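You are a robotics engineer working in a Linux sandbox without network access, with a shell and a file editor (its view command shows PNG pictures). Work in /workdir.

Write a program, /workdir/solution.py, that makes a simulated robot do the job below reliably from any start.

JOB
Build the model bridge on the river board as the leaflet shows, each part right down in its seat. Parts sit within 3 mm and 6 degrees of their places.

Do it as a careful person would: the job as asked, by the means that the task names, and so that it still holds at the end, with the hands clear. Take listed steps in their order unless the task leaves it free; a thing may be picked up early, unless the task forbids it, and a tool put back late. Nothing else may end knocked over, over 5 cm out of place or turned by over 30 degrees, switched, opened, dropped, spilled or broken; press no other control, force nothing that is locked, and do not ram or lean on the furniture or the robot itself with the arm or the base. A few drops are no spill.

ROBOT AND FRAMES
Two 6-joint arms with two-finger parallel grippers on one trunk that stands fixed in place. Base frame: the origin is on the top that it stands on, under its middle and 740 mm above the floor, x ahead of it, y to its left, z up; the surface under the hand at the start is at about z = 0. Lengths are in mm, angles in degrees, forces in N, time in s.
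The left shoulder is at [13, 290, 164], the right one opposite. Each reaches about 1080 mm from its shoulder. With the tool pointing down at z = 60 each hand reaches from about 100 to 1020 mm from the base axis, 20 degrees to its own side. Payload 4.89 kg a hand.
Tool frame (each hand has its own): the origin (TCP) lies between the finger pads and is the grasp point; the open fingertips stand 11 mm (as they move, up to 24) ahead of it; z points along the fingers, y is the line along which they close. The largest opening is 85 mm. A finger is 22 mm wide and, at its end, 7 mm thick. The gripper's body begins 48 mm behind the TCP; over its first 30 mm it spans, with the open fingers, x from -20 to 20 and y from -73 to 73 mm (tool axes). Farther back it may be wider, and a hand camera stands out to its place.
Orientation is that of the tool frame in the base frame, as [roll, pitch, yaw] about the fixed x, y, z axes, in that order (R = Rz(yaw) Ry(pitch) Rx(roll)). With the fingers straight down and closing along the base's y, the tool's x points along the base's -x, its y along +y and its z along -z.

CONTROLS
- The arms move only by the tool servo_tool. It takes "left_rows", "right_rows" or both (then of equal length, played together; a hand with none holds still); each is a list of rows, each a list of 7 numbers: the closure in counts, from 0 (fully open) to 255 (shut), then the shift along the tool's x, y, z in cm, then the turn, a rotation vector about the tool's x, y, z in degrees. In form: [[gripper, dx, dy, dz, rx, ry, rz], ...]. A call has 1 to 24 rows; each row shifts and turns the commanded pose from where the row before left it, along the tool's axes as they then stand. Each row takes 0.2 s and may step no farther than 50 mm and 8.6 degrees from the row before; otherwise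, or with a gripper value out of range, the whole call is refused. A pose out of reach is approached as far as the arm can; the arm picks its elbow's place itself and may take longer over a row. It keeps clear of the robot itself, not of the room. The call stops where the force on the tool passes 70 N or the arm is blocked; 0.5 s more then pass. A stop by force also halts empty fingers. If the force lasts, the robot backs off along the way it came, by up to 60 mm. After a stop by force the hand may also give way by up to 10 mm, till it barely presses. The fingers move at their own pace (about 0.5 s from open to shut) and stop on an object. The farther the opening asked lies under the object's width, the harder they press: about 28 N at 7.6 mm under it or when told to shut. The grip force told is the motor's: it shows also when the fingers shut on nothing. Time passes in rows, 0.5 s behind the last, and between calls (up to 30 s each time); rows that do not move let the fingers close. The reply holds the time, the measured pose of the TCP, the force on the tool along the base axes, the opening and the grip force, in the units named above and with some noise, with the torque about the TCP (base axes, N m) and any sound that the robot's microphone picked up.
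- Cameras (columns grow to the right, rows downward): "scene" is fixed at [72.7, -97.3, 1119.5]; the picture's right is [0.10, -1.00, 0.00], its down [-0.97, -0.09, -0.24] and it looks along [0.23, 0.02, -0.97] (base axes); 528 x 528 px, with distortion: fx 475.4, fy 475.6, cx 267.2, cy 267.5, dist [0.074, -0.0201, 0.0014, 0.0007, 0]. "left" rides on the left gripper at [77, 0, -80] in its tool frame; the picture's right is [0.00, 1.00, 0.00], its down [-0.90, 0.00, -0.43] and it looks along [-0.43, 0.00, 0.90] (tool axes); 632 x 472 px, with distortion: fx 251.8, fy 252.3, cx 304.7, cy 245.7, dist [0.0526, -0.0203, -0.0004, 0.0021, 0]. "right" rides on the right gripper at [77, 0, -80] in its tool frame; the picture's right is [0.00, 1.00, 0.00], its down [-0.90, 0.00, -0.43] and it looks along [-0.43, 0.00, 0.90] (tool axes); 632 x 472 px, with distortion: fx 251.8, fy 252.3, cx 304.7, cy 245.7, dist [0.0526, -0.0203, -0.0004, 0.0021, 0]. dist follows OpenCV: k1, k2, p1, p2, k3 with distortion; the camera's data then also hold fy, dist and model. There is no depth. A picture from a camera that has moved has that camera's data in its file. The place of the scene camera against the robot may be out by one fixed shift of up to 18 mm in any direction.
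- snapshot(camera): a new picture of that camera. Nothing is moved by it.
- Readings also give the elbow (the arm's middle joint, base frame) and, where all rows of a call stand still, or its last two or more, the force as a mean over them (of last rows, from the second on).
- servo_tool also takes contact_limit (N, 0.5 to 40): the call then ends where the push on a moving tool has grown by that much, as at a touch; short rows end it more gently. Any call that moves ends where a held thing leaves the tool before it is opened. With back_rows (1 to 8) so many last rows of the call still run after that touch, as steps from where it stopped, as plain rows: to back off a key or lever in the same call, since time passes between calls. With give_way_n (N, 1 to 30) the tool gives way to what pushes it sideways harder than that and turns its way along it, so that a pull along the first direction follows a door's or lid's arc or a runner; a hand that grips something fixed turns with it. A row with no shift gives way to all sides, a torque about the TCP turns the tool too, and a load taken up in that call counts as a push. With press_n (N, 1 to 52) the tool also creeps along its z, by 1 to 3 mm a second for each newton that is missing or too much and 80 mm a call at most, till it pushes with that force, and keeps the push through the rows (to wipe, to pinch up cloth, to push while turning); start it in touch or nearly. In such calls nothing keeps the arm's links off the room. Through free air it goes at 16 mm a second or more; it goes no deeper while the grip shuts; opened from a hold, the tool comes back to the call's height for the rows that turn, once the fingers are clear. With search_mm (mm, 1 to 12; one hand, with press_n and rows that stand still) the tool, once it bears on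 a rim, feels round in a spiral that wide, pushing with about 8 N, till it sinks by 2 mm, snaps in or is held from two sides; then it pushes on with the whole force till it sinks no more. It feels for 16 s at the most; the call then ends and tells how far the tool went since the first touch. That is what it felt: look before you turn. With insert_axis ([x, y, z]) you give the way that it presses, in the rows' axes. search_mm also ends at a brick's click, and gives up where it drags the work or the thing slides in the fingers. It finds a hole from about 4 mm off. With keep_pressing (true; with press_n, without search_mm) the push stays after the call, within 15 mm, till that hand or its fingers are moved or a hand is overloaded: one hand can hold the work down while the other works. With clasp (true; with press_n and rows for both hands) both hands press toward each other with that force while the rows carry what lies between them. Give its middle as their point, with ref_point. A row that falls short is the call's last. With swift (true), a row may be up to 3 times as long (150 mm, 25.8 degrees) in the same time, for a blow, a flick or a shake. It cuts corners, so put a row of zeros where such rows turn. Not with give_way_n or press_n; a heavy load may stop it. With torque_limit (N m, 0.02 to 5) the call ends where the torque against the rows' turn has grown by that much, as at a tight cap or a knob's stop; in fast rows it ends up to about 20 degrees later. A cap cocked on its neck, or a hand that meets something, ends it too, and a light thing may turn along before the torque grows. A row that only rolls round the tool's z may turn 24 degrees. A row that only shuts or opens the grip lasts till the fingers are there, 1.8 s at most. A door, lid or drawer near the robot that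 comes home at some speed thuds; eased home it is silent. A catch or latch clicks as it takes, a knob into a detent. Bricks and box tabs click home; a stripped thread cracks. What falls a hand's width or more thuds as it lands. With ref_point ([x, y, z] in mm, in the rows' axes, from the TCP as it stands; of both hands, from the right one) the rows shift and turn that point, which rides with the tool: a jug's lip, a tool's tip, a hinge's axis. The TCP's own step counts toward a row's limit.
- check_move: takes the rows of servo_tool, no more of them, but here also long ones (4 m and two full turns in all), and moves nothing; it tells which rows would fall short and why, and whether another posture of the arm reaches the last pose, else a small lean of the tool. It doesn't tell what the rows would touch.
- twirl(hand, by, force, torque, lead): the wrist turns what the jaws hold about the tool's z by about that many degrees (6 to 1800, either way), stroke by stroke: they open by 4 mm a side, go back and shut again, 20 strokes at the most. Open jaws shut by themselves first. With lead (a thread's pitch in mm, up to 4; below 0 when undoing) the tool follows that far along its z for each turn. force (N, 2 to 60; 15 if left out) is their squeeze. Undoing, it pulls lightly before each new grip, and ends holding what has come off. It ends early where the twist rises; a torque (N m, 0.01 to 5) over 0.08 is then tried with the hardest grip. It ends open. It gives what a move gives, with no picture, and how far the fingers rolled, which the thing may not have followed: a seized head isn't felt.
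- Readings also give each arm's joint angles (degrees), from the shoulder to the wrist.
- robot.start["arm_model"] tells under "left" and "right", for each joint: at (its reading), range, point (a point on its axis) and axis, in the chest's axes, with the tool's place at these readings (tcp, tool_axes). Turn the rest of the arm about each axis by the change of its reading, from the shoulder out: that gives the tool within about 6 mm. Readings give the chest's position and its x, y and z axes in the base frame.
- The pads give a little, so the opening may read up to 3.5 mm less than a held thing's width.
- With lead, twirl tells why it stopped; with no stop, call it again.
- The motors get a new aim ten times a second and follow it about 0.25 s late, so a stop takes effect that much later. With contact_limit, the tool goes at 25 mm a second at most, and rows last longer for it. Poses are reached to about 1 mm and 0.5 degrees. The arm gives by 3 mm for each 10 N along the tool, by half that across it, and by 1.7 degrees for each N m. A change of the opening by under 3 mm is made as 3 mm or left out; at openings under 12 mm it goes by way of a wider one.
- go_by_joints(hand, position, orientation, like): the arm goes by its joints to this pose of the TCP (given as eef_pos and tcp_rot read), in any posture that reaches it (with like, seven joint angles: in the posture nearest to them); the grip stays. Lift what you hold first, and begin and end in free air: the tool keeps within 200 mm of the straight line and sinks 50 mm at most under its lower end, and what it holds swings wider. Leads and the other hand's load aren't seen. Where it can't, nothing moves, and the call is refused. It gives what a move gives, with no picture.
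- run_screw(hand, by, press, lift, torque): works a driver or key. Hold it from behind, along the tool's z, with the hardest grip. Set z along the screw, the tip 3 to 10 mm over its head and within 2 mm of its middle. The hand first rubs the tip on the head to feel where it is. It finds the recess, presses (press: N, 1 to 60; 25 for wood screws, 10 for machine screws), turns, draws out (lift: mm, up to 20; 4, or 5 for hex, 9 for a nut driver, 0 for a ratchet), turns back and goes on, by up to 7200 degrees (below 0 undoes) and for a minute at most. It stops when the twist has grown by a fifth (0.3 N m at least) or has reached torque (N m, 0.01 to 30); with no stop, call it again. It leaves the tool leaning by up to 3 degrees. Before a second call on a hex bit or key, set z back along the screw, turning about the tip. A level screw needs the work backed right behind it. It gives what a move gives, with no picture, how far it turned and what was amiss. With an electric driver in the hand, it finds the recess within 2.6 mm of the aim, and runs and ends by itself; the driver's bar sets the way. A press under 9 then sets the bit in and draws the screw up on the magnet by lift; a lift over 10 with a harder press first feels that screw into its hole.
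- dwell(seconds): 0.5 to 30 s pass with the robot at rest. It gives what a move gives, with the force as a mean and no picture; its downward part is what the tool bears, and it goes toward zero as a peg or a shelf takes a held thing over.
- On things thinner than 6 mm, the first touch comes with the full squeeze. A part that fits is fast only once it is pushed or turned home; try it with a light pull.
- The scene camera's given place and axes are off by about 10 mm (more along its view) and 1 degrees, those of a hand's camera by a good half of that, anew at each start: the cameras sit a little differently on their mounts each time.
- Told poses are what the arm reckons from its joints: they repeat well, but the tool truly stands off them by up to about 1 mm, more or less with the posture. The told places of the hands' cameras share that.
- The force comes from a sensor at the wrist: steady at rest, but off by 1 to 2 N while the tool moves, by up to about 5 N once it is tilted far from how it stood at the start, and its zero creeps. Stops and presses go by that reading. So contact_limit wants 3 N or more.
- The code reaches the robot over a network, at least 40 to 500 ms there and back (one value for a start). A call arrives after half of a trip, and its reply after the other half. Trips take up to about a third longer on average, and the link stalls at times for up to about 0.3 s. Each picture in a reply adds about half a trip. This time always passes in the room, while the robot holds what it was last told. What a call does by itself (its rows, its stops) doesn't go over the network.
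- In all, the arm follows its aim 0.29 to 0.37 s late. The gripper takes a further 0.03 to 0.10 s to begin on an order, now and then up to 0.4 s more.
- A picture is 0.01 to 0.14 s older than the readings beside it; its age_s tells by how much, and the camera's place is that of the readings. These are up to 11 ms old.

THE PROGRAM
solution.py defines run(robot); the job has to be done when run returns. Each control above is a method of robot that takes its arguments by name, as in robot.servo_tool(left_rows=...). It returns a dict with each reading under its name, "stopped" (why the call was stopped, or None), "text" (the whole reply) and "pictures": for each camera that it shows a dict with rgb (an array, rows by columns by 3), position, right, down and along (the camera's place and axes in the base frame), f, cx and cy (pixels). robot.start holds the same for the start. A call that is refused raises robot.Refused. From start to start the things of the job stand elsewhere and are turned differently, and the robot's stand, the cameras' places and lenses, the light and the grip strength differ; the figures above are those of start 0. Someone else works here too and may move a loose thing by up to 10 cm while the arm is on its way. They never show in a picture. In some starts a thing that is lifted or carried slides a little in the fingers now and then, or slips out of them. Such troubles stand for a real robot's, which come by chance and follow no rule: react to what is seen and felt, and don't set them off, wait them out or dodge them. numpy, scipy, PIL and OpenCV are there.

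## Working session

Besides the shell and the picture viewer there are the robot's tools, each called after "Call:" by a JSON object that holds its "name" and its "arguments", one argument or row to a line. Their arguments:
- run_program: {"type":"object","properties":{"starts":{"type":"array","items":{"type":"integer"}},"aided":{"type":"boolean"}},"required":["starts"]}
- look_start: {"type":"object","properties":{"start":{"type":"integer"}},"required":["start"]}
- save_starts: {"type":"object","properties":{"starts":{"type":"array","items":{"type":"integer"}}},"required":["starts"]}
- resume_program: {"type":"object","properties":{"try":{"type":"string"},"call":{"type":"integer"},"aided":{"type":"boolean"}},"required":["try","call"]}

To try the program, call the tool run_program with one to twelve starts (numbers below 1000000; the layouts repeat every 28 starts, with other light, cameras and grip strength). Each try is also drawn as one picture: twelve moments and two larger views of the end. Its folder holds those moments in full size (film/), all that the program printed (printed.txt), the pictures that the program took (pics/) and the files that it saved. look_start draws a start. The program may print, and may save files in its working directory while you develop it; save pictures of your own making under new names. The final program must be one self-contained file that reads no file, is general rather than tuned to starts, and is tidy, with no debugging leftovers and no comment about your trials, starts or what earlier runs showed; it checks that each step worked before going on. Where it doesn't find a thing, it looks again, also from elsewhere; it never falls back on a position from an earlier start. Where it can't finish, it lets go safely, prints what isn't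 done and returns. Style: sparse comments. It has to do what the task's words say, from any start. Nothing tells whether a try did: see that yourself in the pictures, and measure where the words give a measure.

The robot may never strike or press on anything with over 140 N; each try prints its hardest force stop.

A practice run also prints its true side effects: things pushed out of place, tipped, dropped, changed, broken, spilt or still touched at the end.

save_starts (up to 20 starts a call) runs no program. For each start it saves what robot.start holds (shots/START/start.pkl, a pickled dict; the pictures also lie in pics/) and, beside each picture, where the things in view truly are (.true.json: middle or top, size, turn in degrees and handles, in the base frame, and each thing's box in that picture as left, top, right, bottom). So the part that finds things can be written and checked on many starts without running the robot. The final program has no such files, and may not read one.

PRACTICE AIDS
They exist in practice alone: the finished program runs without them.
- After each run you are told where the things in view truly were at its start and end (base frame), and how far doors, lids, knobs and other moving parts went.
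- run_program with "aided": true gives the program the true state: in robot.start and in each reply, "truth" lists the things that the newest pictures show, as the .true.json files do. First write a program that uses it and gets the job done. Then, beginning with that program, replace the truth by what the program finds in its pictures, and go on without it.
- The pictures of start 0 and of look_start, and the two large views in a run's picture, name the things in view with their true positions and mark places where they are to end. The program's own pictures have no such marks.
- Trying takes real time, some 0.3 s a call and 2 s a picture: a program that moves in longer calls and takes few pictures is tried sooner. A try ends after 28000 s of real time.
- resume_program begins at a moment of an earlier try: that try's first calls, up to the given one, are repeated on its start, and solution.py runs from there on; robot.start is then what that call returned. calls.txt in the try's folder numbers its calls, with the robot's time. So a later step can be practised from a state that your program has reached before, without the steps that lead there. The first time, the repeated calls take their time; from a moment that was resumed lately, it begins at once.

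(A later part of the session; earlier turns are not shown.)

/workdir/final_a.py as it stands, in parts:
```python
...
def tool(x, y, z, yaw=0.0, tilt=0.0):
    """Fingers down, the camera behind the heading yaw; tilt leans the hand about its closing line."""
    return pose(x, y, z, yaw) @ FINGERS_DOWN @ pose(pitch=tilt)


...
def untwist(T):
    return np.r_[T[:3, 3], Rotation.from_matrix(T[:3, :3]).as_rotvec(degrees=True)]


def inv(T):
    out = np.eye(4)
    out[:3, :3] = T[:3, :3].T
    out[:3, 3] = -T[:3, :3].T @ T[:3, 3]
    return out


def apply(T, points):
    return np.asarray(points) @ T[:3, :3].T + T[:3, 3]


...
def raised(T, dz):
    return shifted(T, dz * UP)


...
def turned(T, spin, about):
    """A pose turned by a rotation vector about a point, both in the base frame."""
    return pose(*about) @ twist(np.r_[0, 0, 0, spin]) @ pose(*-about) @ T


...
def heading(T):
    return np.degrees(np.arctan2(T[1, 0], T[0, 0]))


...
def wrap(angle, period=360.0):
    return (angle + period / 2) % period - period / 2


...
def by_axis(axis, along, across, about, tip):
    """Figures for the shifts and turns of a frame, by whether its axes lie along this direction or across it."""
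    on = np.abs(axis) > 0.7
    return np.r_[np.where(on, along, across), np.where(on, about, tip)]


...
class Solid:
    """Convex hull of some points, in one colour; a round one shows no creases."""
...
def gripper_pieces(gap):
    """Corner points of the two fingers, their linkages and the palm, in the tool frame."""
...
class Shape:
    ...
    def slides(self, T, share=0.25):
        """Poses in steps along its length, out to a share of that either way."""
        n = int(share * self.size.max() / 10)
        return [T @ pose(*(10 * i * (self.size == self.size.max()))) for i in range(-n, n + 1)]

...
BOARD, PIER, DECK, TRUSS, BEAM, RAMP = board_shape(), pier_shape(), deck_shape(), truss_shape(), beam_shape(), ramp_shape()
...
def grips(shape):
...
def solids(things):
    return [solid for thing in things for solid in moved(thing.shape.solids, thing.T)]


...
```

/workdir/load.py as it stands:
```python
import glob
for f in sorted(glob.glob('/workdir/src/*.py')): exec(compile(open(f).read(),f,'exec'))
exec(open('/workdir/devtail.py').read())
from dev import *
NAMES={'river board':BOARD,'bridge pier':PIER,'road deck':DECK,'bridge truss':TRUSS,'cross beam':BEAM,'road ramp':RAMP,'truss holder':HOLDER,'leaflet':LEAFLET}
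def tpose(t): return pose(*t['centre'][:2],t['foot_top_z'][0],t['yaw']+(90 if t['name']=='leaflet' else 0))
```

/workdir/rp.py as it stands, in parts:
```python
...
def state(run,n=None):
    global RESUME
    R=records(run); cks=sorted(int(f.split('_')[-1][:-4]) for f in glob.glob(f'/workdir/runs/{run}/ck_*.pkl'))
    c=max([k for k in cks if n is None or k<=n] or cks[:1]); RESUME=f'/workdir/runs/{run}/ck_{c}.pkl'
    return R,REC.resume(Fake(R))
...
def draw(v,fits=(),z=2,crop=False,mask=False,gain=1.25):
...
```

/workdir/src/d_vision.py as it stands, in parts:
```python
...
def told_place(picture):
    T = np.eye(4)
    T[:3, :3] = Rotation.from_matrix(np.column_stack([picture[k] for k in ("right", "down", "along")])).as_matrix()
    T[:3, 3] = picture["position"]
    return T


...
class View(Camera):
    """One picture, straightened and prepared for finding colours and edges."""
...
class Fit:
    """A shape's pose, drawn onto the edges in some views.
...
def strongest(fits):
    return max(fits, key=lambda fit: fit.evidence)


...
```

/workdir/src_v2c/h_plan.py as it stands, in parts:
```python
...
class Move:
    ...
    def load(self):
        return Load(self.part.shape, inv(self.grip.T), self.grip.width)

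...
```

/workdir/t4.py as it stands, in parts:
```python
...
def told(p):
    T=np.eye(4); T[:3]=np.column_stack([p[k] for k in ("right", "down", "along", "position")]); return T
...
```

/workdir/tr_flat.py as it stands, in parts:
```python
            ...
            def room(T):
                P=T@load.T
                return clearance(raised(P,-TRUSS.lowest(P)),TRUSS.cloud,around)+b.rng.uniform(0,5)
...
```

View /workdir/t.png

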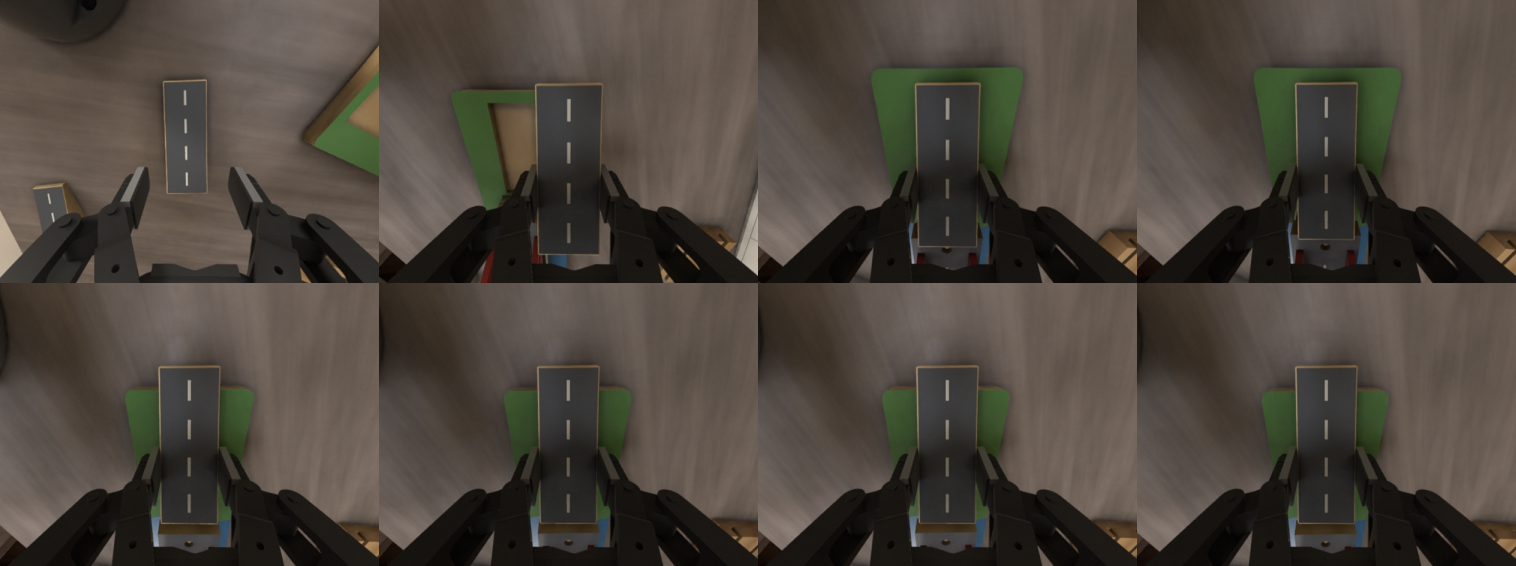

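```bash
cd /workdir && export OMP_NUM_THREADS=1 OPENBLAS_NUM_THREADS=1 && cat > t_r.py <<'E'
exec(open('/workdir/rp.py').read())
import json
R,b=state('045_start140',229)
def view(n):
    j=json.load(open(f'runs/044_start140/pics/{n}_left.json')); j['rgb']=cv2.imread(f'runs/044_start140/pics/{n}_left.png')[...,::-1].copy()
    T=told_place(j)@inv(b.scout.told['left'])
    v=View(j,told_place(j),b.scout.mounts['left'],b.scout.tints['left'],[Solid(apply(T,p)) for p in gripper_pieces(44)],[]); v.tool=T; return v
g=[g for g in grips(RAMP) if abs(g.T[0,3]-14)<1 and abs(g.T[2,2]+1)<1e-3]
print([untwist(x.T).round(1) for x in g])
ims=[]
for n in (275,278,285,298):
    v=view(n); gr=min(g,key=lambda x:abs(wrap(heading(v.tool@inv(x.T))+105)))
    guess=v.tool@inv(gr.T); closing=inv(gr.T)[1,:3]; print(n,untwist(v.tool)[:3],untwist(guess))
    def fitted(start, along, down, swing, search=0):
        spread = by_axis(closing, 0.3, along, swing, 0.4); spread[2] = down
        return Fit([v], RAMP, start, spread, solids([b.room.site]), search * spread * (spread > 1), held=True)
    starts = [turned(guess, angle * v.tool[:3, 1], v.tool[:3, 3]) for angle in range(-30, 31, 6)]
    F=[fitted(fitted(T, 4, 5, 1, 1.6).T, 2, 3, 3) for T in starts]
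    for f in sorted(F,key=lambda f:-f.evidence)[:3]: print('   free',f.count,round(f.support,2),round(f.evidence,1),untwist(inv(guess)@f.T).round(1))
    ims.append(draw(v,[strongest(F)],z=1)[100:,190:440])
    for dz in (0,-3,-6,-9):
        F=[fitted(raised(T,dz), 4, 0.15, 0.03, 1.6) for T in RAMP.slides(guess,0.3)]
        print('   level',dz,[(round(f.support,2),round(f.evidence),round((inv(guess)@f.T)[0,3],1)) for f in sorted(F,key=lambda f:-f.evidence)[:4]])
cv2.imwrite('t.png',np.hstack(ims))
E
python t_r.py | sed 's/np.float64//g'
```

```text
[array([ 14. ,   0. ,  33.4,   0. , 180. ,   0. ]), array([ 14. ,   0. ,  33.4, 180. ,  -0. ,   0. ])]
275 [294.99 225.63  88.31] [ 298.62  239.19   54.9     0.02    0.11 -105.15]
   free 210 0.62 45.6 [ 1.6  0.   1.3 -0.7 -0.9 -0.5]
   free 210 0.58 39.7 [ 1.6  0.1  1.1 -0.6 -0.5 -0.4]
   free 210 0.58 39.0 [ 1.5  0.3  0.4 -0.2  0.3 -0.3]
   level 0 [((0.57), 39, (1.7)), ((0.57), 39, (1.7)), ((0.2), -13, (-8.1)), ((0.19), -14, (-33.6))]
   level -3 [((0.58), 39, (1.8)), ((0.46), 23, (5.5)), ((0.3), 0, (-27.4)), ((0.22), -11, (-12.1))]
   level -6 [((0.44), 19, (2.0)), ((0.44), 19, (2.0)), ((0.39), 11, (-25.7)), ((0.38), 11, (-25.7))]
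   level -9 [((0.4), 13, (-25.0)), ((0.4), 13, (-25.0)), ((0.37), 10, (2.3)), ((0.37), 9, (2.3))]
278 [238.79 222.63  61.58] [ 242.68  236.     28.13    0.23   -0.55 -105.06]
   free 210 0.63 47.2 [ 1.6  0.  -3.7 -0.6 -0.4 -0.4]
   free 210 0.63 47.1 [ 1.6  0.2 -3.7 -0.2 -0.4 -0.3]
   free 210 0.63 47.0 [ 1.6  0.1 -3.7 -0.4 -0.4 -0.3]
   level 0 [((0.47), 25, (0.7)), ((0.44), 20, (-1.0)), ((0.33), 5, (30.5)), ((0.21), -13, (14.8))]
   level -3 [((0.62), 45, (1.3)), ((0.26), -5, (-8.3)), ((0.22), -11, (15.8)), ((0.22), -12, (15.8))]
   level -6 [((0.56), 37, (1.8)), ((0.56), 37, (1.9)), ((0.25), -6, (-26.1)), ((0.15), -20, (-12.6))]
   level -9 [((0.55), 35, (1.9)), ((0.42), 17, (6.4)), ((0.35), 7, (8.2)), ((0.35), 6, (-26.4))]
285 [238.1  221.81  64.21] [ 241.77  235.72   30.95    0.66    0.41 -104.59]
   free 210 0.63 46.7 [ 1.7  0.2 -9.2 -0.3 -0.4 -0.2]
   free 210 0.6 42.9 [ 1.7  0.1 -9.3 -0.5 -0.2 -0.4]
   free 210 0.54 34.6 [ 1.   0.3 -9.1 -0.1  3.5 -0.1]
   level 0 [((0.44), 20, (28.0)), ((0.34), 6, (1.2)), ((0.28), -3, (-8.5)), ((0.24), -9, (19.0))]
   level -3 [((0.41), 16, (30.1)), ((0.4), 14, (1.4)), ((0.38), 11, (-0.9)), ((0.2), -15, (14.3))]
   level -6 [((0.52), 31, (0.7)), ((0.44), 20, (-0.7)), ((0.32), 3, (33.6)), ((0.19), -14, (-33.8))]
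   level -9 [((0.62), 45, (1.5)), ((0.32), 3, (9.0)), ((0.21), -11, (-33.5)), ((0.2), -14, (17.4))]
298 [245.01 248.97  68.39] [ 248.9   262.8    35.12    0.79    0.14 -104.99]
   free 210 0.66 51.5 [ 2.1  0.3 -8.9 -0.1 -1.7 -0.3]
   free 210 0.66 51.4 [ 2.1  0.3 -8.9 -0.1 -1.7 -0.3]
   free 210 0.59 40.7 [ 1.8  0.2 -9.6 -0.3  0.1 -0.3]
   level 0 [((0.44), 20, (27.6)), ((0.31), 1, (1.4)), ((0.28), -3, (-9.9)), ((0.23), -10, (20.6))]
   level -3 [((0.39), 12, (-5.1)), ((0.38), 11, (1.6)), ((0.32), 4, (27.5)), ((0.16), -19, (-35.1))]
   level -6 [((0.52), 32, (-0.3)), ((0.52), 31, (-0.4)), ((0.34), 6, (31.4)), ((0.2), -13, (-33.7))]
   level -9 [((0.59), 41, (1.5)), ((0.58), 40, (1.5)), ((0.27), -4, (-6.4)), ((0.26), -6, (33.4))]
```

View /workdir/t.png

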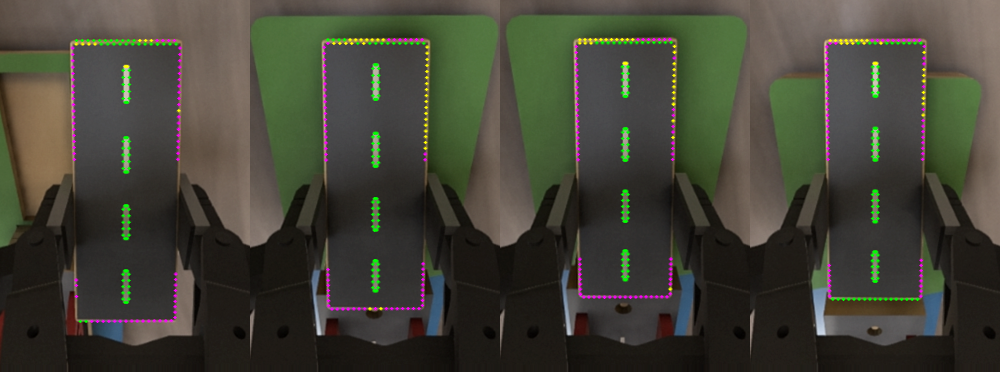

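```bash
cd /workdir && md5sum solution.py final_a.py && wc -l solution.py src/*.py && grep -n "def look_with_load" -A75 src/i_job.py
```

```text
c44c0af2192285f339ae221bd2326ff8  solution.py
c44c0af2192285f339ae221bd2326ff8  final_a.py
  2309 solution.py
   153 src/a_geom.py
   183 src/b_arm.py
   154 src/c_kit.py
   430 src/d_vision.py
   203 src/e_motion.py
    94 src/f_grips.py
   449 src/g_room.py
   297 src/h_plan.py
   368 src/i_job.py
  4640 total
120:    def look_with_load(self, hand, level=False):
121-        """A picture, and from it the pose of the held part, which may have slid between the pads and, unless level, swung."""
122-        view, load = self.scout.look(hand), self.arms.load[hand]
123-        around, guess, closing = solids([self.room.site]), view.tool @ load.T, load.T[1, :3]
124-        REC.note(hand, load.shape.name, load.T, self.scout.mounts[hand], self.room.site.T, [(s.name, T) for s, T in self.room.built], level)  # dev
125-
126-        def fitted(start, along, down, swing, search=0):
127-            spread = by_axis(closing, 0.3, along, swing, 0.4)
128-            spread[2] = down
129-            return Fit([view], load.shape, start, spread, around, search * spread * (spread > 1), held=True)
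130-
131-        # Only on a long part does a slight swing show reliably.
132-        sway = 1 if load.shape.size.max() > 150 else 0.03
133-        near = fitted(guess, 0.6, 0.15, sway)
134-        if level:
135-            wide = strongest(fitted(T, 4, 0.15, sway, 1.6) for T in load.shape.slides(guess))
136-        else:
137-            starts = [turned(guess, angle * view.tool[:3, 1], view.tool[:3, 3]) for angle in range(-30, 31, 6)]
138-            wide = strongest(fitted(fitted(T, 4, 5, 1, 1.6).T, 2, 3, 3) for T in starts)
139-        trace(" held", near.count, near.support, near.evidence, untwist(inv(guess) @ near.T), wide.support, wide.evidence, untwist(inv(guess) @ wide.T))  # dev
140-        better = wide.evidence > max(1.15 * near.evidence, 0) + 3 and wide.support > near.support + (0.05 if level else 0.11)
141-        slid = better and load.shape.apart(near.T, wide.T) > 1.5
142-        fit, load.sure = wide if slid else near, load.sure and (level or not slid)
143-        load.T = inv(view.tool) @ fit.T
144-        view.hide(moved(load.shape.solids, fit.T))
145-        return view
146-
147-    def measure_site(self, views):
148-        """Measures the board's place anew; tells whether it is still about there, as far as it shows."""
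149-        site = self.room.site
150-        fit = Fit(views, site.shape, site.resting(), (3, 3, 1, 0.15, 0.15, 1), self.scout.backdrop(site), (4, 4, 0, 0, 0, 1))
151-        trace(" site", fit.count, fit.support, untwist(inv(site.T) @ fit.T))  # dev
152-        if fit.count > 30 and fit.support > 0.4:
153-            site.T = fit.T
154-        return fit.count <= 30 or fit.support > 0.4
155-
156-    def bearing(self, views, shape):
157-        """The board's frame as the parts stand that are to bear this shape; they have a little play."""
158-        site = self.room.site
159-        if not self.measure_site(views):
160-            self.scout.find_board_again(views[0].hand)
161-            raise Setback("the board is not where it was")
162-        if shape not in BEARERS:
163-            return site.T
164-        bearers = joined("bearers", [member for member in self.room.built if member[0] is BEARERS[shape]])
165-        rest = joined("rest", [member for member in site.shape.members if member[0] is not BEARERS[shape]])
166-        fit = Fit(views, bearers, site.T, (0.5, 0.5, 0.5, 0.1, 0.1, 0.3), moved(rest.solids, site.T))
167-        trace(" bearers", fit.count, fit.support, untwist(inv(site.T) @ fit.T))  # dev
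168-        return fit.T
169-
170-    def square_up(self, hand, place):
171-        """Presses the held part onto the rim of its seat, which levels it and tells how far down it sits between the pads."""
172-        arms, load = self.arms, self.arms.load[hand]
173-        rim = place @ pose(*(self.room.outward(place)[:2] * RIMS[load.shape]), DEPTHS[load.shape])
174-        arms.line(hand, raised(rim @ inv(load.T), 14), step=10)
175-        if not arms.line(hand, raised(rim @ inv(load.T), -16), step=2, contact_limit=3.5):
176-            raise Setback(f"the {load.shape.name} is not in the fingers as it seemed")
177-        arms.press_home(hand, 18)
178-        T = arms.measured(hand) @ load.T
179-        trace(" felt", untwist(inv(rim) @ T), arms.force(hand))  # dev
180-        load.T, load.sure = inv(arms.measured(hand)) @ raised(T, rim[2, 3] - T[2, 3]), True
181-        arms.line(hand, raised(rim @ inv(load.T), 8), step=5)
182-
183-    def insert(self, hand, place):
184-        """Lowers the held part into its seat and presses it home; tells whether it is right down."""
185-        arms, load = self.arms, self.arms.load[hand]
186-        def show(w): trace(w, untwist(inv(place) @ arms.measured(hand) @ load.T), place[:3, :3].T @ arms.force(hand), bool(arms.reading["stopped"]))  # dev
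187-        depth, (_, roll, inside) = DEPTHS[load.shape], LEANS.get(load.shape, (0, 0, 0))
188-
189-        def at(share, aside, height):
190-            return self.room.leaning(load.shape, place, share, aside, height) @ inv(load.T)
191-
192-        arms.line(hand, at(1, -inside, depth + 4))
193-        arms.line(hand, at(1, -inside, depth - 5 if roll else -1.5), step=1.5 if roll else 2, contact_limit=3.5)
194-        show(" down")  # dev
195-        if roll:
```

```bash
cd /workdir && cat t_r.py && cat endchk.py && cat mk.py && ls
```

```text
exec(open('/workdir/rp.py').read())
import json
R,b=state('045_start140',229)
def view(n):
    j=json.load(open(f'runs/044_start140/pics/{n}_left.json')); j['rgb']=cv2.imread(f'runs/044_start140/pics/{n}_left.png')[...,::-1].copy()
    T=told_place(j)@inv(b.scout.told['left'])
    v=View(j,told_place(j),b.scout.mounts['left'],b.scout.tints['left'],[Solid(apply(T,p)) for p in gripper_pieces(44)],[]); v.tool=T; return v
g=[g for g in grips(RAMP) if abs(g.T[0,3]-14)<1 and abs(g.T[2,2]+1)<1e-3]
print([untwist(x.T).round(1) for x in g])
ims=[]
for n in (275,278,285,298):
    v=view(n); gr=min(g,key=lambda x:abs(wrap(heading(v.tool@inv(x.T))+105)))
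    guess=v.tool@inv(gr.T); closing=inv(gr.T)[1,:3]; print(n,untwist(v.tool)[:3],untwist(guess))
    def fitted(start, along, down, swing, search=0):
        spread = by_axis(closing, 0.3, along, swing, 0.4); spread[2] = down
        return Fit([v], RAMP, start, spread, solids([b.room.site]), search * spread * (spread > 1), held=True)
    starts = [turned(guess, angle * v.tool[:3, 1], v.tool[:3, 3]) for angle in range(-30, 31, 6)]
    F=[fitted(fitted(T, 4, 5, 1, 1.6).T, 2, 3, 3) for T in starts]
    for f in sorted(F,key=lambda f:-f.evidence)[:3]: print('   free',f.count,round(f.support,2),round(f.evidence,1),untwist(inv(guess)@f.T).round(1))
    ims.append(draw(v,[strongest(F)],z=1)[100:,190:440])
    for dz in (0,-3,-6,-9):
        F=[fitted(raised(T,dz), 4, 0.15, 0.03, 1.6) for T in RAMP.slides(guess,0.3)]
        print('   level',dz,[(round(f.support,2),round(f.evidence),round((inv(guess)@f.T)[0,3],1)) for f in sorted(F,key=lambda f:-f.evidence)[:4]])
cv2.imwrite('t.png',np.hstack(ims))
import numpy as np,sys
S={'p':[(88,0,37),(-88,0,37)],'d':[(0,0,55)],'t':[(0,22,89),(0,-22,89)],'b':[(x,0,122) for x in(0,42,-42)],'r':[(160,0,38),(-160,0,38)]}
for line in sys.stdin:
    name,board,*parts=line.strip().split(';'); bx,by,ba=map(float,board.split()); a=np.radians(ba); R=np.array([[np.cos(a),np.sin(a)],[-np.sin(a),np.cos(a)]])
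    wd=wa=wz=0; used=set()
    for p in parts:
        k,*v=p.split(); x,y,z,t=map(float,v); q=np.r_[R@[x-bx,y-by],z]; i=int(np.argmin([np.linalg.norm(q-s) for s in S[k]])); used.add((k,i))
        want=ba+(180*(S[k][i][0]>0) if k=='r' else 0); per=360 if k=='r' else 180
        wd=max(wd,np.linalg.norm(q-S[k][i])); wz=max(wz,abs(z-S[k][i][2])); wa=max(wa,abs((t-want+per/2)%per-per/2))
    print(name,len(used),'seats filled; worst %.1f mm, height %.0f mm, %.0f deg'%(wd,wz,wa))
import sys,glob,re
parts=[open(f).read().strip('\n') for f in sorted(glob.glob('/workdir/src/*.py'))]
s='\n\n\n'.join(parts)+'\n'
if 'final' in sys.argv: s=''.join(l for l in s.splitlines(True) if not l.rstrip().endswith('# dev'))
else: s+='\n\n'+open('/workdir/devtail.py').read()
for a in sys.argv[1:]:
    if a.endswith('.pkl'): s+=f'\nRESUME={"/workdir/runs/"+a!r}\n'
    elif a.endswith('.py'): s+='\n'+open(a).read()
open('/workdir/solution.py','w').write(s); compile(s,'solution.py','exec'); print(len(s.splitlines()),'lines')
a.txt
an3.py
an4.py
an5.py
an_reach.py
an_reach2.py
b.txt
calls.py
col1.py
col2.py
col3.py
col4.py
dbg.py
dev.py
devtail.py
e.py
e1.py
ed.py
endchk.py
ev.py
final_a.py
geo1.py
geo2.py
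geo3.py
held_set.pkl
held_set.py
hs.py
lf.py
load.py
mk.py
mont.py
near.py
near2.py
o2.txt
own.py
pics
replay.py
res.py
rp.py
runs
s1.txt
s2.txt
sh.py
shots
shots.py
simplan.py
solution.py
src
src_v1
src_v2a
src_v2b
src_v2c
src_v2d
src_v2e
src_v2f
src_v2g
src_v2h
src_v2i
src_v2j
st.py
start0
t.png
t0.py
t1.py
t2.py
t3.py
t4.py
t5.py
t6.py
t7.py
t8.py
t9.py
t_a.py
t_dr.py
t_f.py
t_g.py
t_h.py
t_ho.py
t_ho2.py
t_l.py
t_mem.py
t_mot.py
t_pair.py
t_proto.py
t_r.py
t_reach.py
t_surv.py
tr_drop.py
tr_explore.py
tr_flat.py
tr_foot.py
tr_ramp.py
tr_slide.py
tru.py
v
v1.png
vdev.py
why.py
x1.npy
```

```bash
cd /workdir && cat src/i_job.py
```

```text
# ---------------------------------------------------------------- building

# Sideways offsets (along the pads, across them) for one try at a seat after the other.
NUDGES = [(0, 0), (0, 0), (1.5, 0), (-1.5, 0), (0, 1.3), (0, -1.3)]
# How far outward of its seat a part comes to rest on the rim.
RIMS = {PIER: (-30, 0), DECK: (0, 10), TRUSS: (0, -6), BEAM: (-10, 6), RAMP: (4, 6)}


class Builder:
    """Carries out the moves and checks what came of each."""

    def __init__(self, robot):
        self.room = Room()
        self.arms = Arms(robot, self.room)
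        self.scout = Scout(robot, self.room, self.arms)
        self.planner = Planner(self.room, self.arms, self.scout)
        self.explored, self.shaken, self.lost = False, False, {}

    def reach(self, move):
        """Hovers over the part and measures its place from there; tells whether the move still holds."""
        hand, arms, scout, part = move.hand, self.arms, self.scout, move.part
        hover = backed(move.pick(), HOVER)
        arms.set_fingers(hand, move.opening)
        if not (arms.make_way(OTHER[hand], move.course, polite=False) and arms.travel(hand, hover, then=[move.pick()])):
            raise Setback(f"the {hand} hand found no way to the {part.shape.name}")
        view = scout.look(hand)
        scout.locate(view, part)
        scout.take_in(view)
        if part.thing not in self.room.things:
            raise Setback(f"the {part.shape.name} is no longer where it was", (part.shape, part.middle))
        near = np.abs(untwist(inv(hover) @ backed(move.pick(), HOVER))).max() < 8
        return near and self.planner.room_to_take(move, self.room.obstacles(part)) < np.inf

    def take(self, move):
        """Grips the part and lifts it."""
        hand, arms, part, T = move.hand, self.arms, move.part, move.pick()
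        arms.opening[hand] = move.opening
        arms.line(hand, backed(T, HOVER - 8))
        touched = arms.line(hand, T, step=6, still=2, contact_limit=8)
        # The pads centre the part and square it up; along them it stays where it stood.
        miss = untwist(inv(arms.measured(hand)) @ T)
        if not touched:
            arms.grip(hand, move.grip.width)
        trace("took", touched, arms.gap(hand), miss, arms.force(hand))  # dev
        self.room.remove(part)
        if touched or abs(arms.gap(hand) - move.grip.width) > 3.6:
            self.let_go(hand, max(move.opening, arms.gap(hand) + 12))
            raise Setback(f"the {part.shape.name} was not gripped", (part.shape, part.middle))
        load = arms.load[hand] = Load(part.shape, move.grip, part.thing.level is not None)
        load.T = twist(miss * [1, 0, 1, 0, 1, 0]) @ load.T
        if arms.load[OTHER[hand]]:
            self.let_go(OTHER[hand], 85)
        if TRIAL: TRIAL(self, hand, "took")  # dev
        arms.play(hand, move.lifting(arms.aim[hand], load, self.room.obstacles()))

    def let_go(self, hand, opening):
        self.arms.set_fingers(hand, opening)
        self.arms.line(hand, backed(self.arms.aim[hand], HOVER), step=15, still=2)

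    def carry(self, move):
        arms, hand, load = self.arms, move.hand, self.arms.load[move.hand]
        stops = move.stops(load, arms.aim[hand], self.room, self.room.obstacles())
        if not any(arms.travel(hand, stop, then=[move.target @ inv(load.T)]) for stop in stops):
            raise Setback(f"no way was found to carry the {load.shape.name}")

    def pass_on(self, move):
        """Has the other hand take the held part and carry it on; gives that hand's move."""
        arms, onward = self.arms, move.onward
        onward.part.thing.T = arms.measured(move.hand) @ arms.load[move.hand].T
        trace("onward", onward.hand, onward.cost, untwist(onward.part.T), untwist(onward.grip.T), untwist(move.grip.T))  # dev
        self.room.things.append(onward.part.thing)
        arms.set_fingers(onward.hand, onward.opening)
        if not arms.travel(onward.hand, backed(onward.pick(), HOVER), then=[onward.pick()]):
            self.room.remove(onward.part)
            raise Setback(f"the {onward.hand} hand found no way to the other one")
        self.take(onward)
        self.carry(onward)
        return onward

    def drag(self, move):
        """Draws a part along under the fingertips; where it ends up has to be looked for."""
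        arms, hand, part, step = self.arms, move.hand, move.part, (move.target - move.part.T)[:3, 3]
        arms.set_fingers(hand, 10)
        if not arms.travel(hand, backed(move.pick(), HOVER), then=[move.pick(), shifted(move.pick(), step)]):
            raise Setback(f"the {hand} hand found no way to the {part.shape.name}")
        self.room.remove(part)
        self.lost[part.shape], self.shaken = part.middle + step, True
        arms.line(hand, raised(move.pick(), 15))
        arms.line(hand, raised(move.pick(), -8), step=3, contact_limit=3.5)
        for _ in range(legs := int(np.linalg.norm(step) / 50) + 1):
            arms.press_home(hand, 5)
            arms.press(hand, 5, between(arms.aim[hand], shifted(arms.aim[hand], step / legs), 3), 1)
            trace(" dragged", arms.measured(hand)[:3, 3], arms.force(hand))  # dev
        self.let_go(hand, 10)

    def lay_down(self, hand, force):
        """Lowers the held part until it rests on something, presses it flat and lets go of it."""
        arms, load = self.arms, self.arms.load[hand]
        arms.line(hand, raised(arms.aim[hand], -6 - load.shape.lowest(arms.aim[hand] @ load.T)), step=3, contact_limit=3.5)
        arms.press_home(hand, force)
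        T = arms.measured(hand) @ load.T
        flat = load.shape.laid(T, 0.0)
        trace("laid", load.shape.name, untwist(T), load.shape.lowest(T))  # dev
        if np.linalg.norm(apply(T - flat, load.shape.middle)) < 10:
            self.room.add(Thing(load.shape, flat))
        else:
            self.lost[load.shape] = T[:3, 3]
        self.let_go(hand, load.width + 12)

    def shed(self, hand):
        """Frees the hand by laying its part on the table; failing that, on whatever is under it."""
        arms, load, planner = self.arms, self.arms.load[hand], self.planner
        arms.rise(hand, arms.aim[hand][2, 3] + 40)
        part = Part(Thing(load.shape, arms.aim[hand] @ inv(load.grip.T)))
        takes = sorted(planner.lies(0.0, hand, part, load.grip), key=lambda move: move.cost)
        tools = (move.target @ load.grip.T for take in takes for move in itertools.islice(planner.set_downs(take, self.room.obstacles(), []), 10))
        over_table = any(arms.travel(hand, raised(T, 28 - load.shape.lowest(T @ load.T))) for T in tools)
        self.lay_down(hand, 8 if over_table else 2)

    def look_with_load(self, hand, level=False):
        """A picture, and from it the pose of the held part, which may have slid between the pads and, unless level, swung."""
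        view, load = self.scout.look(hand), self.arms.load[hand]
        around, guess, closing = solids([self.room.site]), view.tool @ load.T, load.T[1, :3]
        REC.note(hand, load.shape.name, load.T, self.scout.mounts[hand], self.room.site.T, [(s.name, T) for s, T in self.room.built], level)  # dev

        def fitted(start, along, down, swing, search=0):
            spread = by_axis(closing, 0.3, along, swing, 0.4)
            spread[2] = down
            return Fit([view], load.shape, start, spread, around, search * spread * (spread > 1), held=True)

        # Only on a long part does a slight swing show reliably.
        sway = 1 if load.shape.size.max() > 150 else 0.03
        near = fitted(guess, 0.6, 0.15, sway)
        if level:
            wide = strongest(fitted(T, 4, 0.15, sway, 1.6) for T in load.shape.slides(guess))
        else:
            starts = [turned(guess, angle * view.tool[:3, 1], view.tool[:3, 3]) for angle in range(-30, 31, 6)]
            wide = strongest(fitted(fitted(T, 4, 5, 1, 1.6).T, 2, 3, 3) for T in starts)
        trace(" held", near.count, near.support, near.evidence, untwist(inv(guess) @ near.T), wide.support, wide.evidence, untwist(inv(guess) @ wide.T))  # dev
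        better = wide.evidence > max(1.15 * near.evidence, 0) + 3 and wide.support > near.support + (0.05 if level else 0.11)
        slid = better and load.shape.apart(near.T, wide.T) > 1.5
        fit, load.sure = wide if slid else near, load.sure and (level or not slid)
        load.T = inv(view.tool) @ fit.T
        view.hide(moved(load.shape.solids, fit.T))
        return view

    def measure_site(self, views):
        """Measures the board's place anew; tells whether it is still about there, as far as it shows."""
        site = self.room.site
        fit = Fit(views, site.shape, site.resting(), (3, 3, 1, 0.15, 0.15, 1), self.scout.backdrop(site), (4, 4, 0, 0, 0, 1))
        trace(" site", fit.count, fit.support, untwist(inv(site.T) @ fit.T))  # dev
        if fit.count > 30 and fit.support > 0.4:
            site.T = fit.T
        return fit.count <= 30 or fit.support > 0.4

    def bearing(self, views, shape):
        """The board's frame as the parts stand that are to bear this shape; they have a little play."""
        site = self.room.site
        if not self.measure_site(views):
            self.scout.find_board_again(views[0].hand)
            raise Setback("the board is not where it was")
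        if shape not in BEARERS:
            return site.T
        bearers = joined("bearers", [member for member in self.room.built if member[0] is BEARERS[shape]])
        rest = joined("rest", [member for member in site.shape.members if member[0] is not BEARERS[shape]])
        fit = Fit(views, bearers, site.T, (0.5, 0.5, 0.5, 0.1, 0.1, 0.3), moved(rest.solids, site.T))
        trace(" bearers", fit.count, fit.support, untwist(inv(site.T) @ fit.T))  # dev
        return fit.T

    def square_up(self, hand, place):
        """Presses the held part onto the rim of its seat, which levels it and tells how far down it sits between the pads."""
        arms, load = self.arms, self.arms.load[hand]
        rim = place @ pose(*(self.room.outward(place)[:2] * RIMS[load.shape]), DEPTHS[load.shape])
        arms.line(hand, raised(rim @ inv(load.T), 14), step=10)
        if not arms.line(hand, raised(rim @ inv(load.T), -16), step=2, contact_limit=3.5):
            raise Setback(f"the {load.shape.name} is not in the fingers as it seemed")
        arms.press_home(hand, 18)
        T = arms.measured(hand) @ load.T
        trace(" felt", untwist(inv(rim) @ T), arms.force(hand))  # dev
        load.T, load.sure = inv(arms.measured(hand)) @ raised(T, rim[2, 3] - T[2, 3]), True
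        arms.line(hand, raised(rim @ inv(load.T), 8), step=5)

    def insert(self, hand, place):
        """Lowers the held part into its seat and presses it home; tells whether it is right down."""
        arms, load = self.arms, self.arms.load[hand]
        def show(w): trace(w, untwist(inv(place) @ arms.measured(hand) @ load.T), place[:3, :3].T @ arms.force(hand), bool(arms.reading["stopped"]))  # dev
        depth, (_, roll, inside) = DEPTHS[load.shape], LEANS.get(load.shape, (0, 0, 0))

        def at(share, aside, height):
            return self.room.leaning(load.shape, place, share, aside, height) @ inv(load.T)

        arms.line(hand, at(1, -inside, depth + 4))
        arms.line(hand, at(1, -inside, depth - 5 if roll else -1.5), step=1.5 if roll else 2, contact_limit=3.5)
        show(" down")  # dev
        if roll:
            offset = arms.aim[hand] @ inv(at(1, -inside, depth - 2))
            arms.press(hand, 3, [offset @ at(1, aside, depth - 2) for aside in np.linspace(-inside, inside, 4)], 2)
            show(" slide")  # dev
            offset = arms.aim[hand] @ inv(at(1, 0.7 * inside, depth - 3))
            arms.press(hand, 6, [offset @ at(share, min(0.7, share) * inside, depth - 3) for share in (0.75, 0.5, 0.25, 0)], 3)
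            show(" right")  # dev
        arms.press_home(hand, 9)
        show(" press")  # dev
        return (inv(place) @ arms.measured(hand) @ load.T)[2, 3] < 2.2

    def put(self, move):
        """Brings the held part into its seat, by sight and then by feel."""
        hand, arms, load = move.hand, self.arms, self.arms.load[move.hand]
        shape, depth, seat = load.shape, DEPTHS[load.shape], inv(self.room.site.T) @ move.target
        seat = move.seat @ pose(yaw=180 * round(heading(inv(move.seat) @ seat) / 180))
        views = [self.look_with_load(hand)]
        place = self.bearing(views, shape) @ seat
        arms.line(hand, raised(place @ inv(load.T), depth + 30))
        for along, across in NUDGES:
            squared = not load.sure
            if squared:
                self.square_up(hand, place)
            if arms.line(hand, raised(place @ inv(load.T), depth + 7), step=5, still=2, contact_limit=6):
                arms.line(hand, raised(arms.aim[hand], 10), step=5, still=2)
            place = self.bearing(views + [self.look_with_load(hand, squared)], shape) @ seat
            if load.sure:
                if clearance(place @ inv(load.T), hand_cloud(load.width), bodies([self.room.site])) < 0:
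                    raise Setback(f"the {shape.name} has slid too far up between the pads")
                closing = arms.aim[hand][:3, 1]
                if self.insert(hand, shifted(place, along * unit(np.cross(closing, UP)) + across * closing)):
                    return
                # A try may have turned the part in the fingers and nudged the board.
                arms.line(hand, raised(arms.aim[hand], 10), step=4)
                views, load.sure = [], False
        raise Setback(f"the {shape.name} would not go into its seat")

    def looks_seated(self, view, shape, seat):
        """Whether a view shows a part to be right down in its seat; None if it shows too little of it."""
        site, rest = self.room.site, [member for member in self.room.built if member[1] is not seat]
        place, around = site.T @ seat, moved(joined("rest", [(BOARD, pose())] + rest).solids, site.T) + self.scout.backdrop(site)
        near = Fit([view], shape, place, (0.7,) * 6, around)
        if near.count > 50:
            wide = strongest(Fit([view], shape, T, (4, 4, 5, 5, 5, 3), around, (5, 5, 10, 0, 0, 0)) for T in shape.slides(place))
            trace("SEATED" if seat is self.room.built[-1][1] else "  still", shape.name, near.count, near.support, untwist(inv(place) @ near.T), wide.support, untwist(inv(place) @ wide.T), self.arms.reading["t"])  # dev
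            rise = apply(inv(place) @ near.T, shape.hull.points)[:, 2] - shape.hull.points[:, 2]
            trace("  rise", shape.name, rise.max(), rise.min())  # dev
            return bool(near.support > max(0.4, wide.support - 0.12) and np.abs(rise).max() < 3.6)

    def check(self, views):
        """Takes the parts off the list that none of the views shows in their seats, so that they are looked for closely."""
        room = self.room
        verdicts = {(shape, id(seat)): [] for shape, seat in room.built if all(BEARERS.get(other) is not shape for other, _ in room.built)}
        for view in views:
            if not self.measure_site([view]):
                view = self.scout.find_board_again(view.hand)
            for shape, seat in room.built:
                if (shape, id(seat)) in verdicts:
                    verdicts[shape, id(seat)].append(self.looks_seated(view, shape, seat))
        for shape, seat in room.built:
            seen = verdicts.get((shape, id(seat)), [])
            if False in seen and True not in seen:
                print(f"a {shape.name} does not seem to be in its seat")
                trace("SETBACK unseated", shape.name)  # dev
                room.set_built([member for member in room.built if member[1] is not seat])
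                self.lost[shape] = apply(room.site.T @ seat, shape.middle)

    def carry_out(self, move):
        trace("move", move.part.shape.name, move.hand, move.cost, move.pick()[:3, 3], heading(move.pick()) + 180, 180 - lean(move.pick()), move.opening, "to", move.target[:3, 3], move.seat is not None)  # dev
        if not move.grip.width:
            self.drag(move)
        elif self.reach(move):
            self.take(move)
            self.shaken = True
            self.carry(move)
            move = self.pass_on(move) if move.onward else move
            if move.seat is None:
                self.lay_down(move.hand, 5)
                self.shaken = False
            else:
                self.put(move)
                self.room.set_built(self.room.built + [(move.part.shape, move.seat)])
                self.let_go(move.hand, move.grip.width + 8)
                self.shaken = self.room.step() is None
                self.check([self.scout.look(move.hand)])

    def advance(self, shape):
        """Gets the step of this shape on by one move."""
        room = self.room
        if room.missing(shape):
            self.lost.setdefault(shape, room.site.T[:3, 3])
        while self.lost:
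            lost, place = self.lost.popitem()
            if room.missing(lost):
                self.scout.hunt(lost, place)
        for part, seat in itertools.product(room.parts(shape), room.open_seats(shape)):
            if shape.apart(part.T, room.site.T @ seat) < 3.2:
                room.remove(part)
                room.set_built(room.built + [(shape, seat)])
                return
        move = self.planner.next_move(shape)
        if not move:
            self.start_afresh(shape)
            raise Setback(f"no way was found to bring a {shape.name} to its seat")
        try:
            self.carry_out(move)
        except Setback:
            self.planner.failures.append((move, move.target[:3, 3] if self.arms.load[move.hand] else move.part.middle))
            raise

    def start_afresh(self, shape):
        """Takes the hands away and forgets earlier failures or, with none, where the parts of this shape lie."""
        room, failures = self.room, self.planner.failures
        for part in room.parts(*SEATS):
            if part.thing in room.things and (part.thing.level is None or part.shape is shape and not failures):
                room.things.remove(part.thing)
                self.lost[part.shape] = part.middle
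        failures.clear()
        for hand in HANDS:
            any(self.arms.travel(hand, T, polite=True) for T in self.arms.rests[hand][:8])

    def inspect(self):
        """Looks the bridge over from two sides."""
        self.shaken = False
        if self.room.built:
            self.check(itertools.islice(self.scout.looks_round(self.room.site.T[:3, 3], (240, 300)), 2))

    def free_hands(self):
        for hand in HANDS:
            if self.arms.load[hand]:
                self.shed(hand)

    def build(self):
        """Goes on until the bridge stands, or until several rounds in a row have brought it no further."""
        most, idle = 0, 0
        while idle < 12:
            self.arms.link_room = 14.0 if idle < 4 else 4.0
            REC.checkpoint(self)  # dev
            try:
                self.free_hands()
                if not self.explored:
                    self.scout.explore()
                    self.explored = True
                    continue  # dev
                if self.shaken:
                    self.inspect()
                if self.room.step() is None:
                    return
                self.advance(self.room.step())
            except Setback as setback:
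                print(setback)
                trace("SETBACK", setback, self.arms.reading["t"], setback.lost and setback.lost[1])  # dev
                self.lost.update([setback.lost] if setback.lost else [])
                idle += 0.5
            most, idle = max(most, len(self.room.built)), (idle + 0.5) * (len(self.room.built) <= most)

    def finish(self):
        """Lets go, takes the hands away and tells what is left undone."""
        for hand in HANDS:
            with contextlib.suppress(Setback):
                if self.arms.load[hand]:
                    self.lay_down(hand, 2)
            with contextlib.suppress(Setback):
                self.arms.rise(hand, 260)
        undone = [f"{len(seats)} x {shape.name}" for shape in SEATS if (seats := self.room.open_seats(shape))]
        print("Not in place: " + ", ".join(undone) if undone else "The bridge is built.")


def run(robot):
    robot = REC.wrap(robot)  # dev
    if RESUME: builder = REC.resume(robot); builder.build(); return builder.finish()  # dev
    builder = Builder(robot)
    builder.build()
    builder.finish()
```

```bash
cd /workdir && cat rp.py && cat hs.py | head -40 && grep -n "def slides" -B2 -A14 src/*.py
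```

```text
exec(open('/workdir/load.py').read())
def records(run):
    out=[]
    with open(f'/workdir/runs/{run}/rec.pkl','rb') as f:
        while True:
            try: out.append(pickle.load(f))
            except EOFError: return out
import time
def trace(*a):
    print(' '.join(f'{x:.2f}' if isinstance(x,(float,np.floating)) else str(np.round(x,1)) if isinstance(x,np.ndarray) else str(x) for x in a))
class Fake:
    Refused=RuntimeError
    def __init__(s,R): s.R=R; s.start=R[0][2]; s.i=0
    def snapshot(s,camera): return s.R[s.i][2]
def state(run,n=None):
    global RESUME
    R=records(run); cks=sorted(int(f.split('_')[-1][:-4]) for f in glob.glob(f'/workdir/runs/{run}/ck_*.pkl'))
    c=max([k for k in cks if n is None or k<=n] or cks[:1]); RESUME=f'/workdir/runs/{run}/ck_{c}.pkl'
    return R,REC.resume(Fake(R))
def viewat(b,i):
    R=b.arms.robot.R; assert R[i][0]=='snapshot',[k for k in range(max(0,i-8),min(len(R),i+8)) if R[k][0]=='snapshot']
    b.arms.robot.i=i; b.arms.reading=next(r[2] for r in R[i::-1] if r[0] in('servo_tool','start','dwell','go_by_joints'))
    return b.scout.look(R[i][1]['camera'])
def draw(v,fits=(),z=2,crop=False,mask=False,gain=1.25):
    im=np.clip(cv2.cvtColor(v.rgb,cv2.COLOR_RGB2BGR).astype(np.float32)*gain,0,255)
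    if mask: im[...,0]+=60*(1-v.free)
    im=cv2.resize(np.clip(im,0,255).astype(np.uint8),None,fx=z,fy=z,interpolation=cv2.INTER_CUBIC); al=[]
    for f in fits:
        e=Edges(v,f.shape,f.T,getattr(f,'others',[]),5,getattr(f,'held',False)); pl,w=e.matches(np.zeros(7),0.7)
        for p,q in zip(e.uv,w/e.weight):
            c=(0,255,0) if q>0.5 else (0,255,255) if q>0.2 else (255,0,255)
            cv2.circle(im,tuple(np.round(((p+0.5)*z-0.5)*8).astype(int)),8,c,-1,cv2.LINE_AA,3)
        al.append(e.uv)
    if crop and sum(map(len,al)):
        al=np.vstack(al)*z; a=np.maximum(al.min(0)-30,0).astype(int); b=(al.max(0)+30).astype(int); im=im[a[1]:b[1],a[0]:b[0]]
    return im
exec(open('rp.py').read())
def held(name):
    for run,n,pic,rd,told,tints in pickle.load(open('held_set.pkl','rb')):
        if n[2]!=name: continue
        h=n[1]; T=pose(*rd[h+'_eef_pos'],*rd[h+'_tcp_rot'][::-1])
        v=View(pic,T@told,n[4],list(tints),[Solid(apply(T,p)) for p in gripper_pieces(rd[h+'_finger_gap'])],[]); v.tool=T; v.hand=h
        yield run,n,v,T@n[3]
src/c_kit.py-43-        return np.linalg.norm(twins - apply(A, self.hull.points), axis=2).max(1).min()
src/c_kit.py-44-
src/c_kit.py:45:    def slides(self, T, share=0.25):
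src/c_kit.py-46-        """Poses in steps along its length, out to a share of that either way."""
src/c_kit.py-47-        n = int(share * self.size.max() / 10)
src/c_kit.py-48-        return [T @ pose(*(10 * i * (self.size == self.size.max()))) for i in range(-n, n + 1)]
src/c_kit.py-49-
src/c_kit.py-50-    def laid(self, T, level):
src/c_kit.py-51-        """The nearest pose in which it lies square on this level."""
src/c_kit.py-52-        axis = T[:3, np.abs(T[2, :3]).argmax()]
src/c_kit.py-53-        T = turned(T, swing(axis * np.sign(axis[2]), UP), apply(T, self.middle))
src/c_kit.py-54-        return raised(T, level - self.lowest(T))
src/c_kit.py-55-
src/c_kit.py-56-
src/c_kit.py-57-def moved(solids, T):
src/c_kit.py-58-    return [s.moved(T) for s in solids]
src/c_kit.py-59-
```

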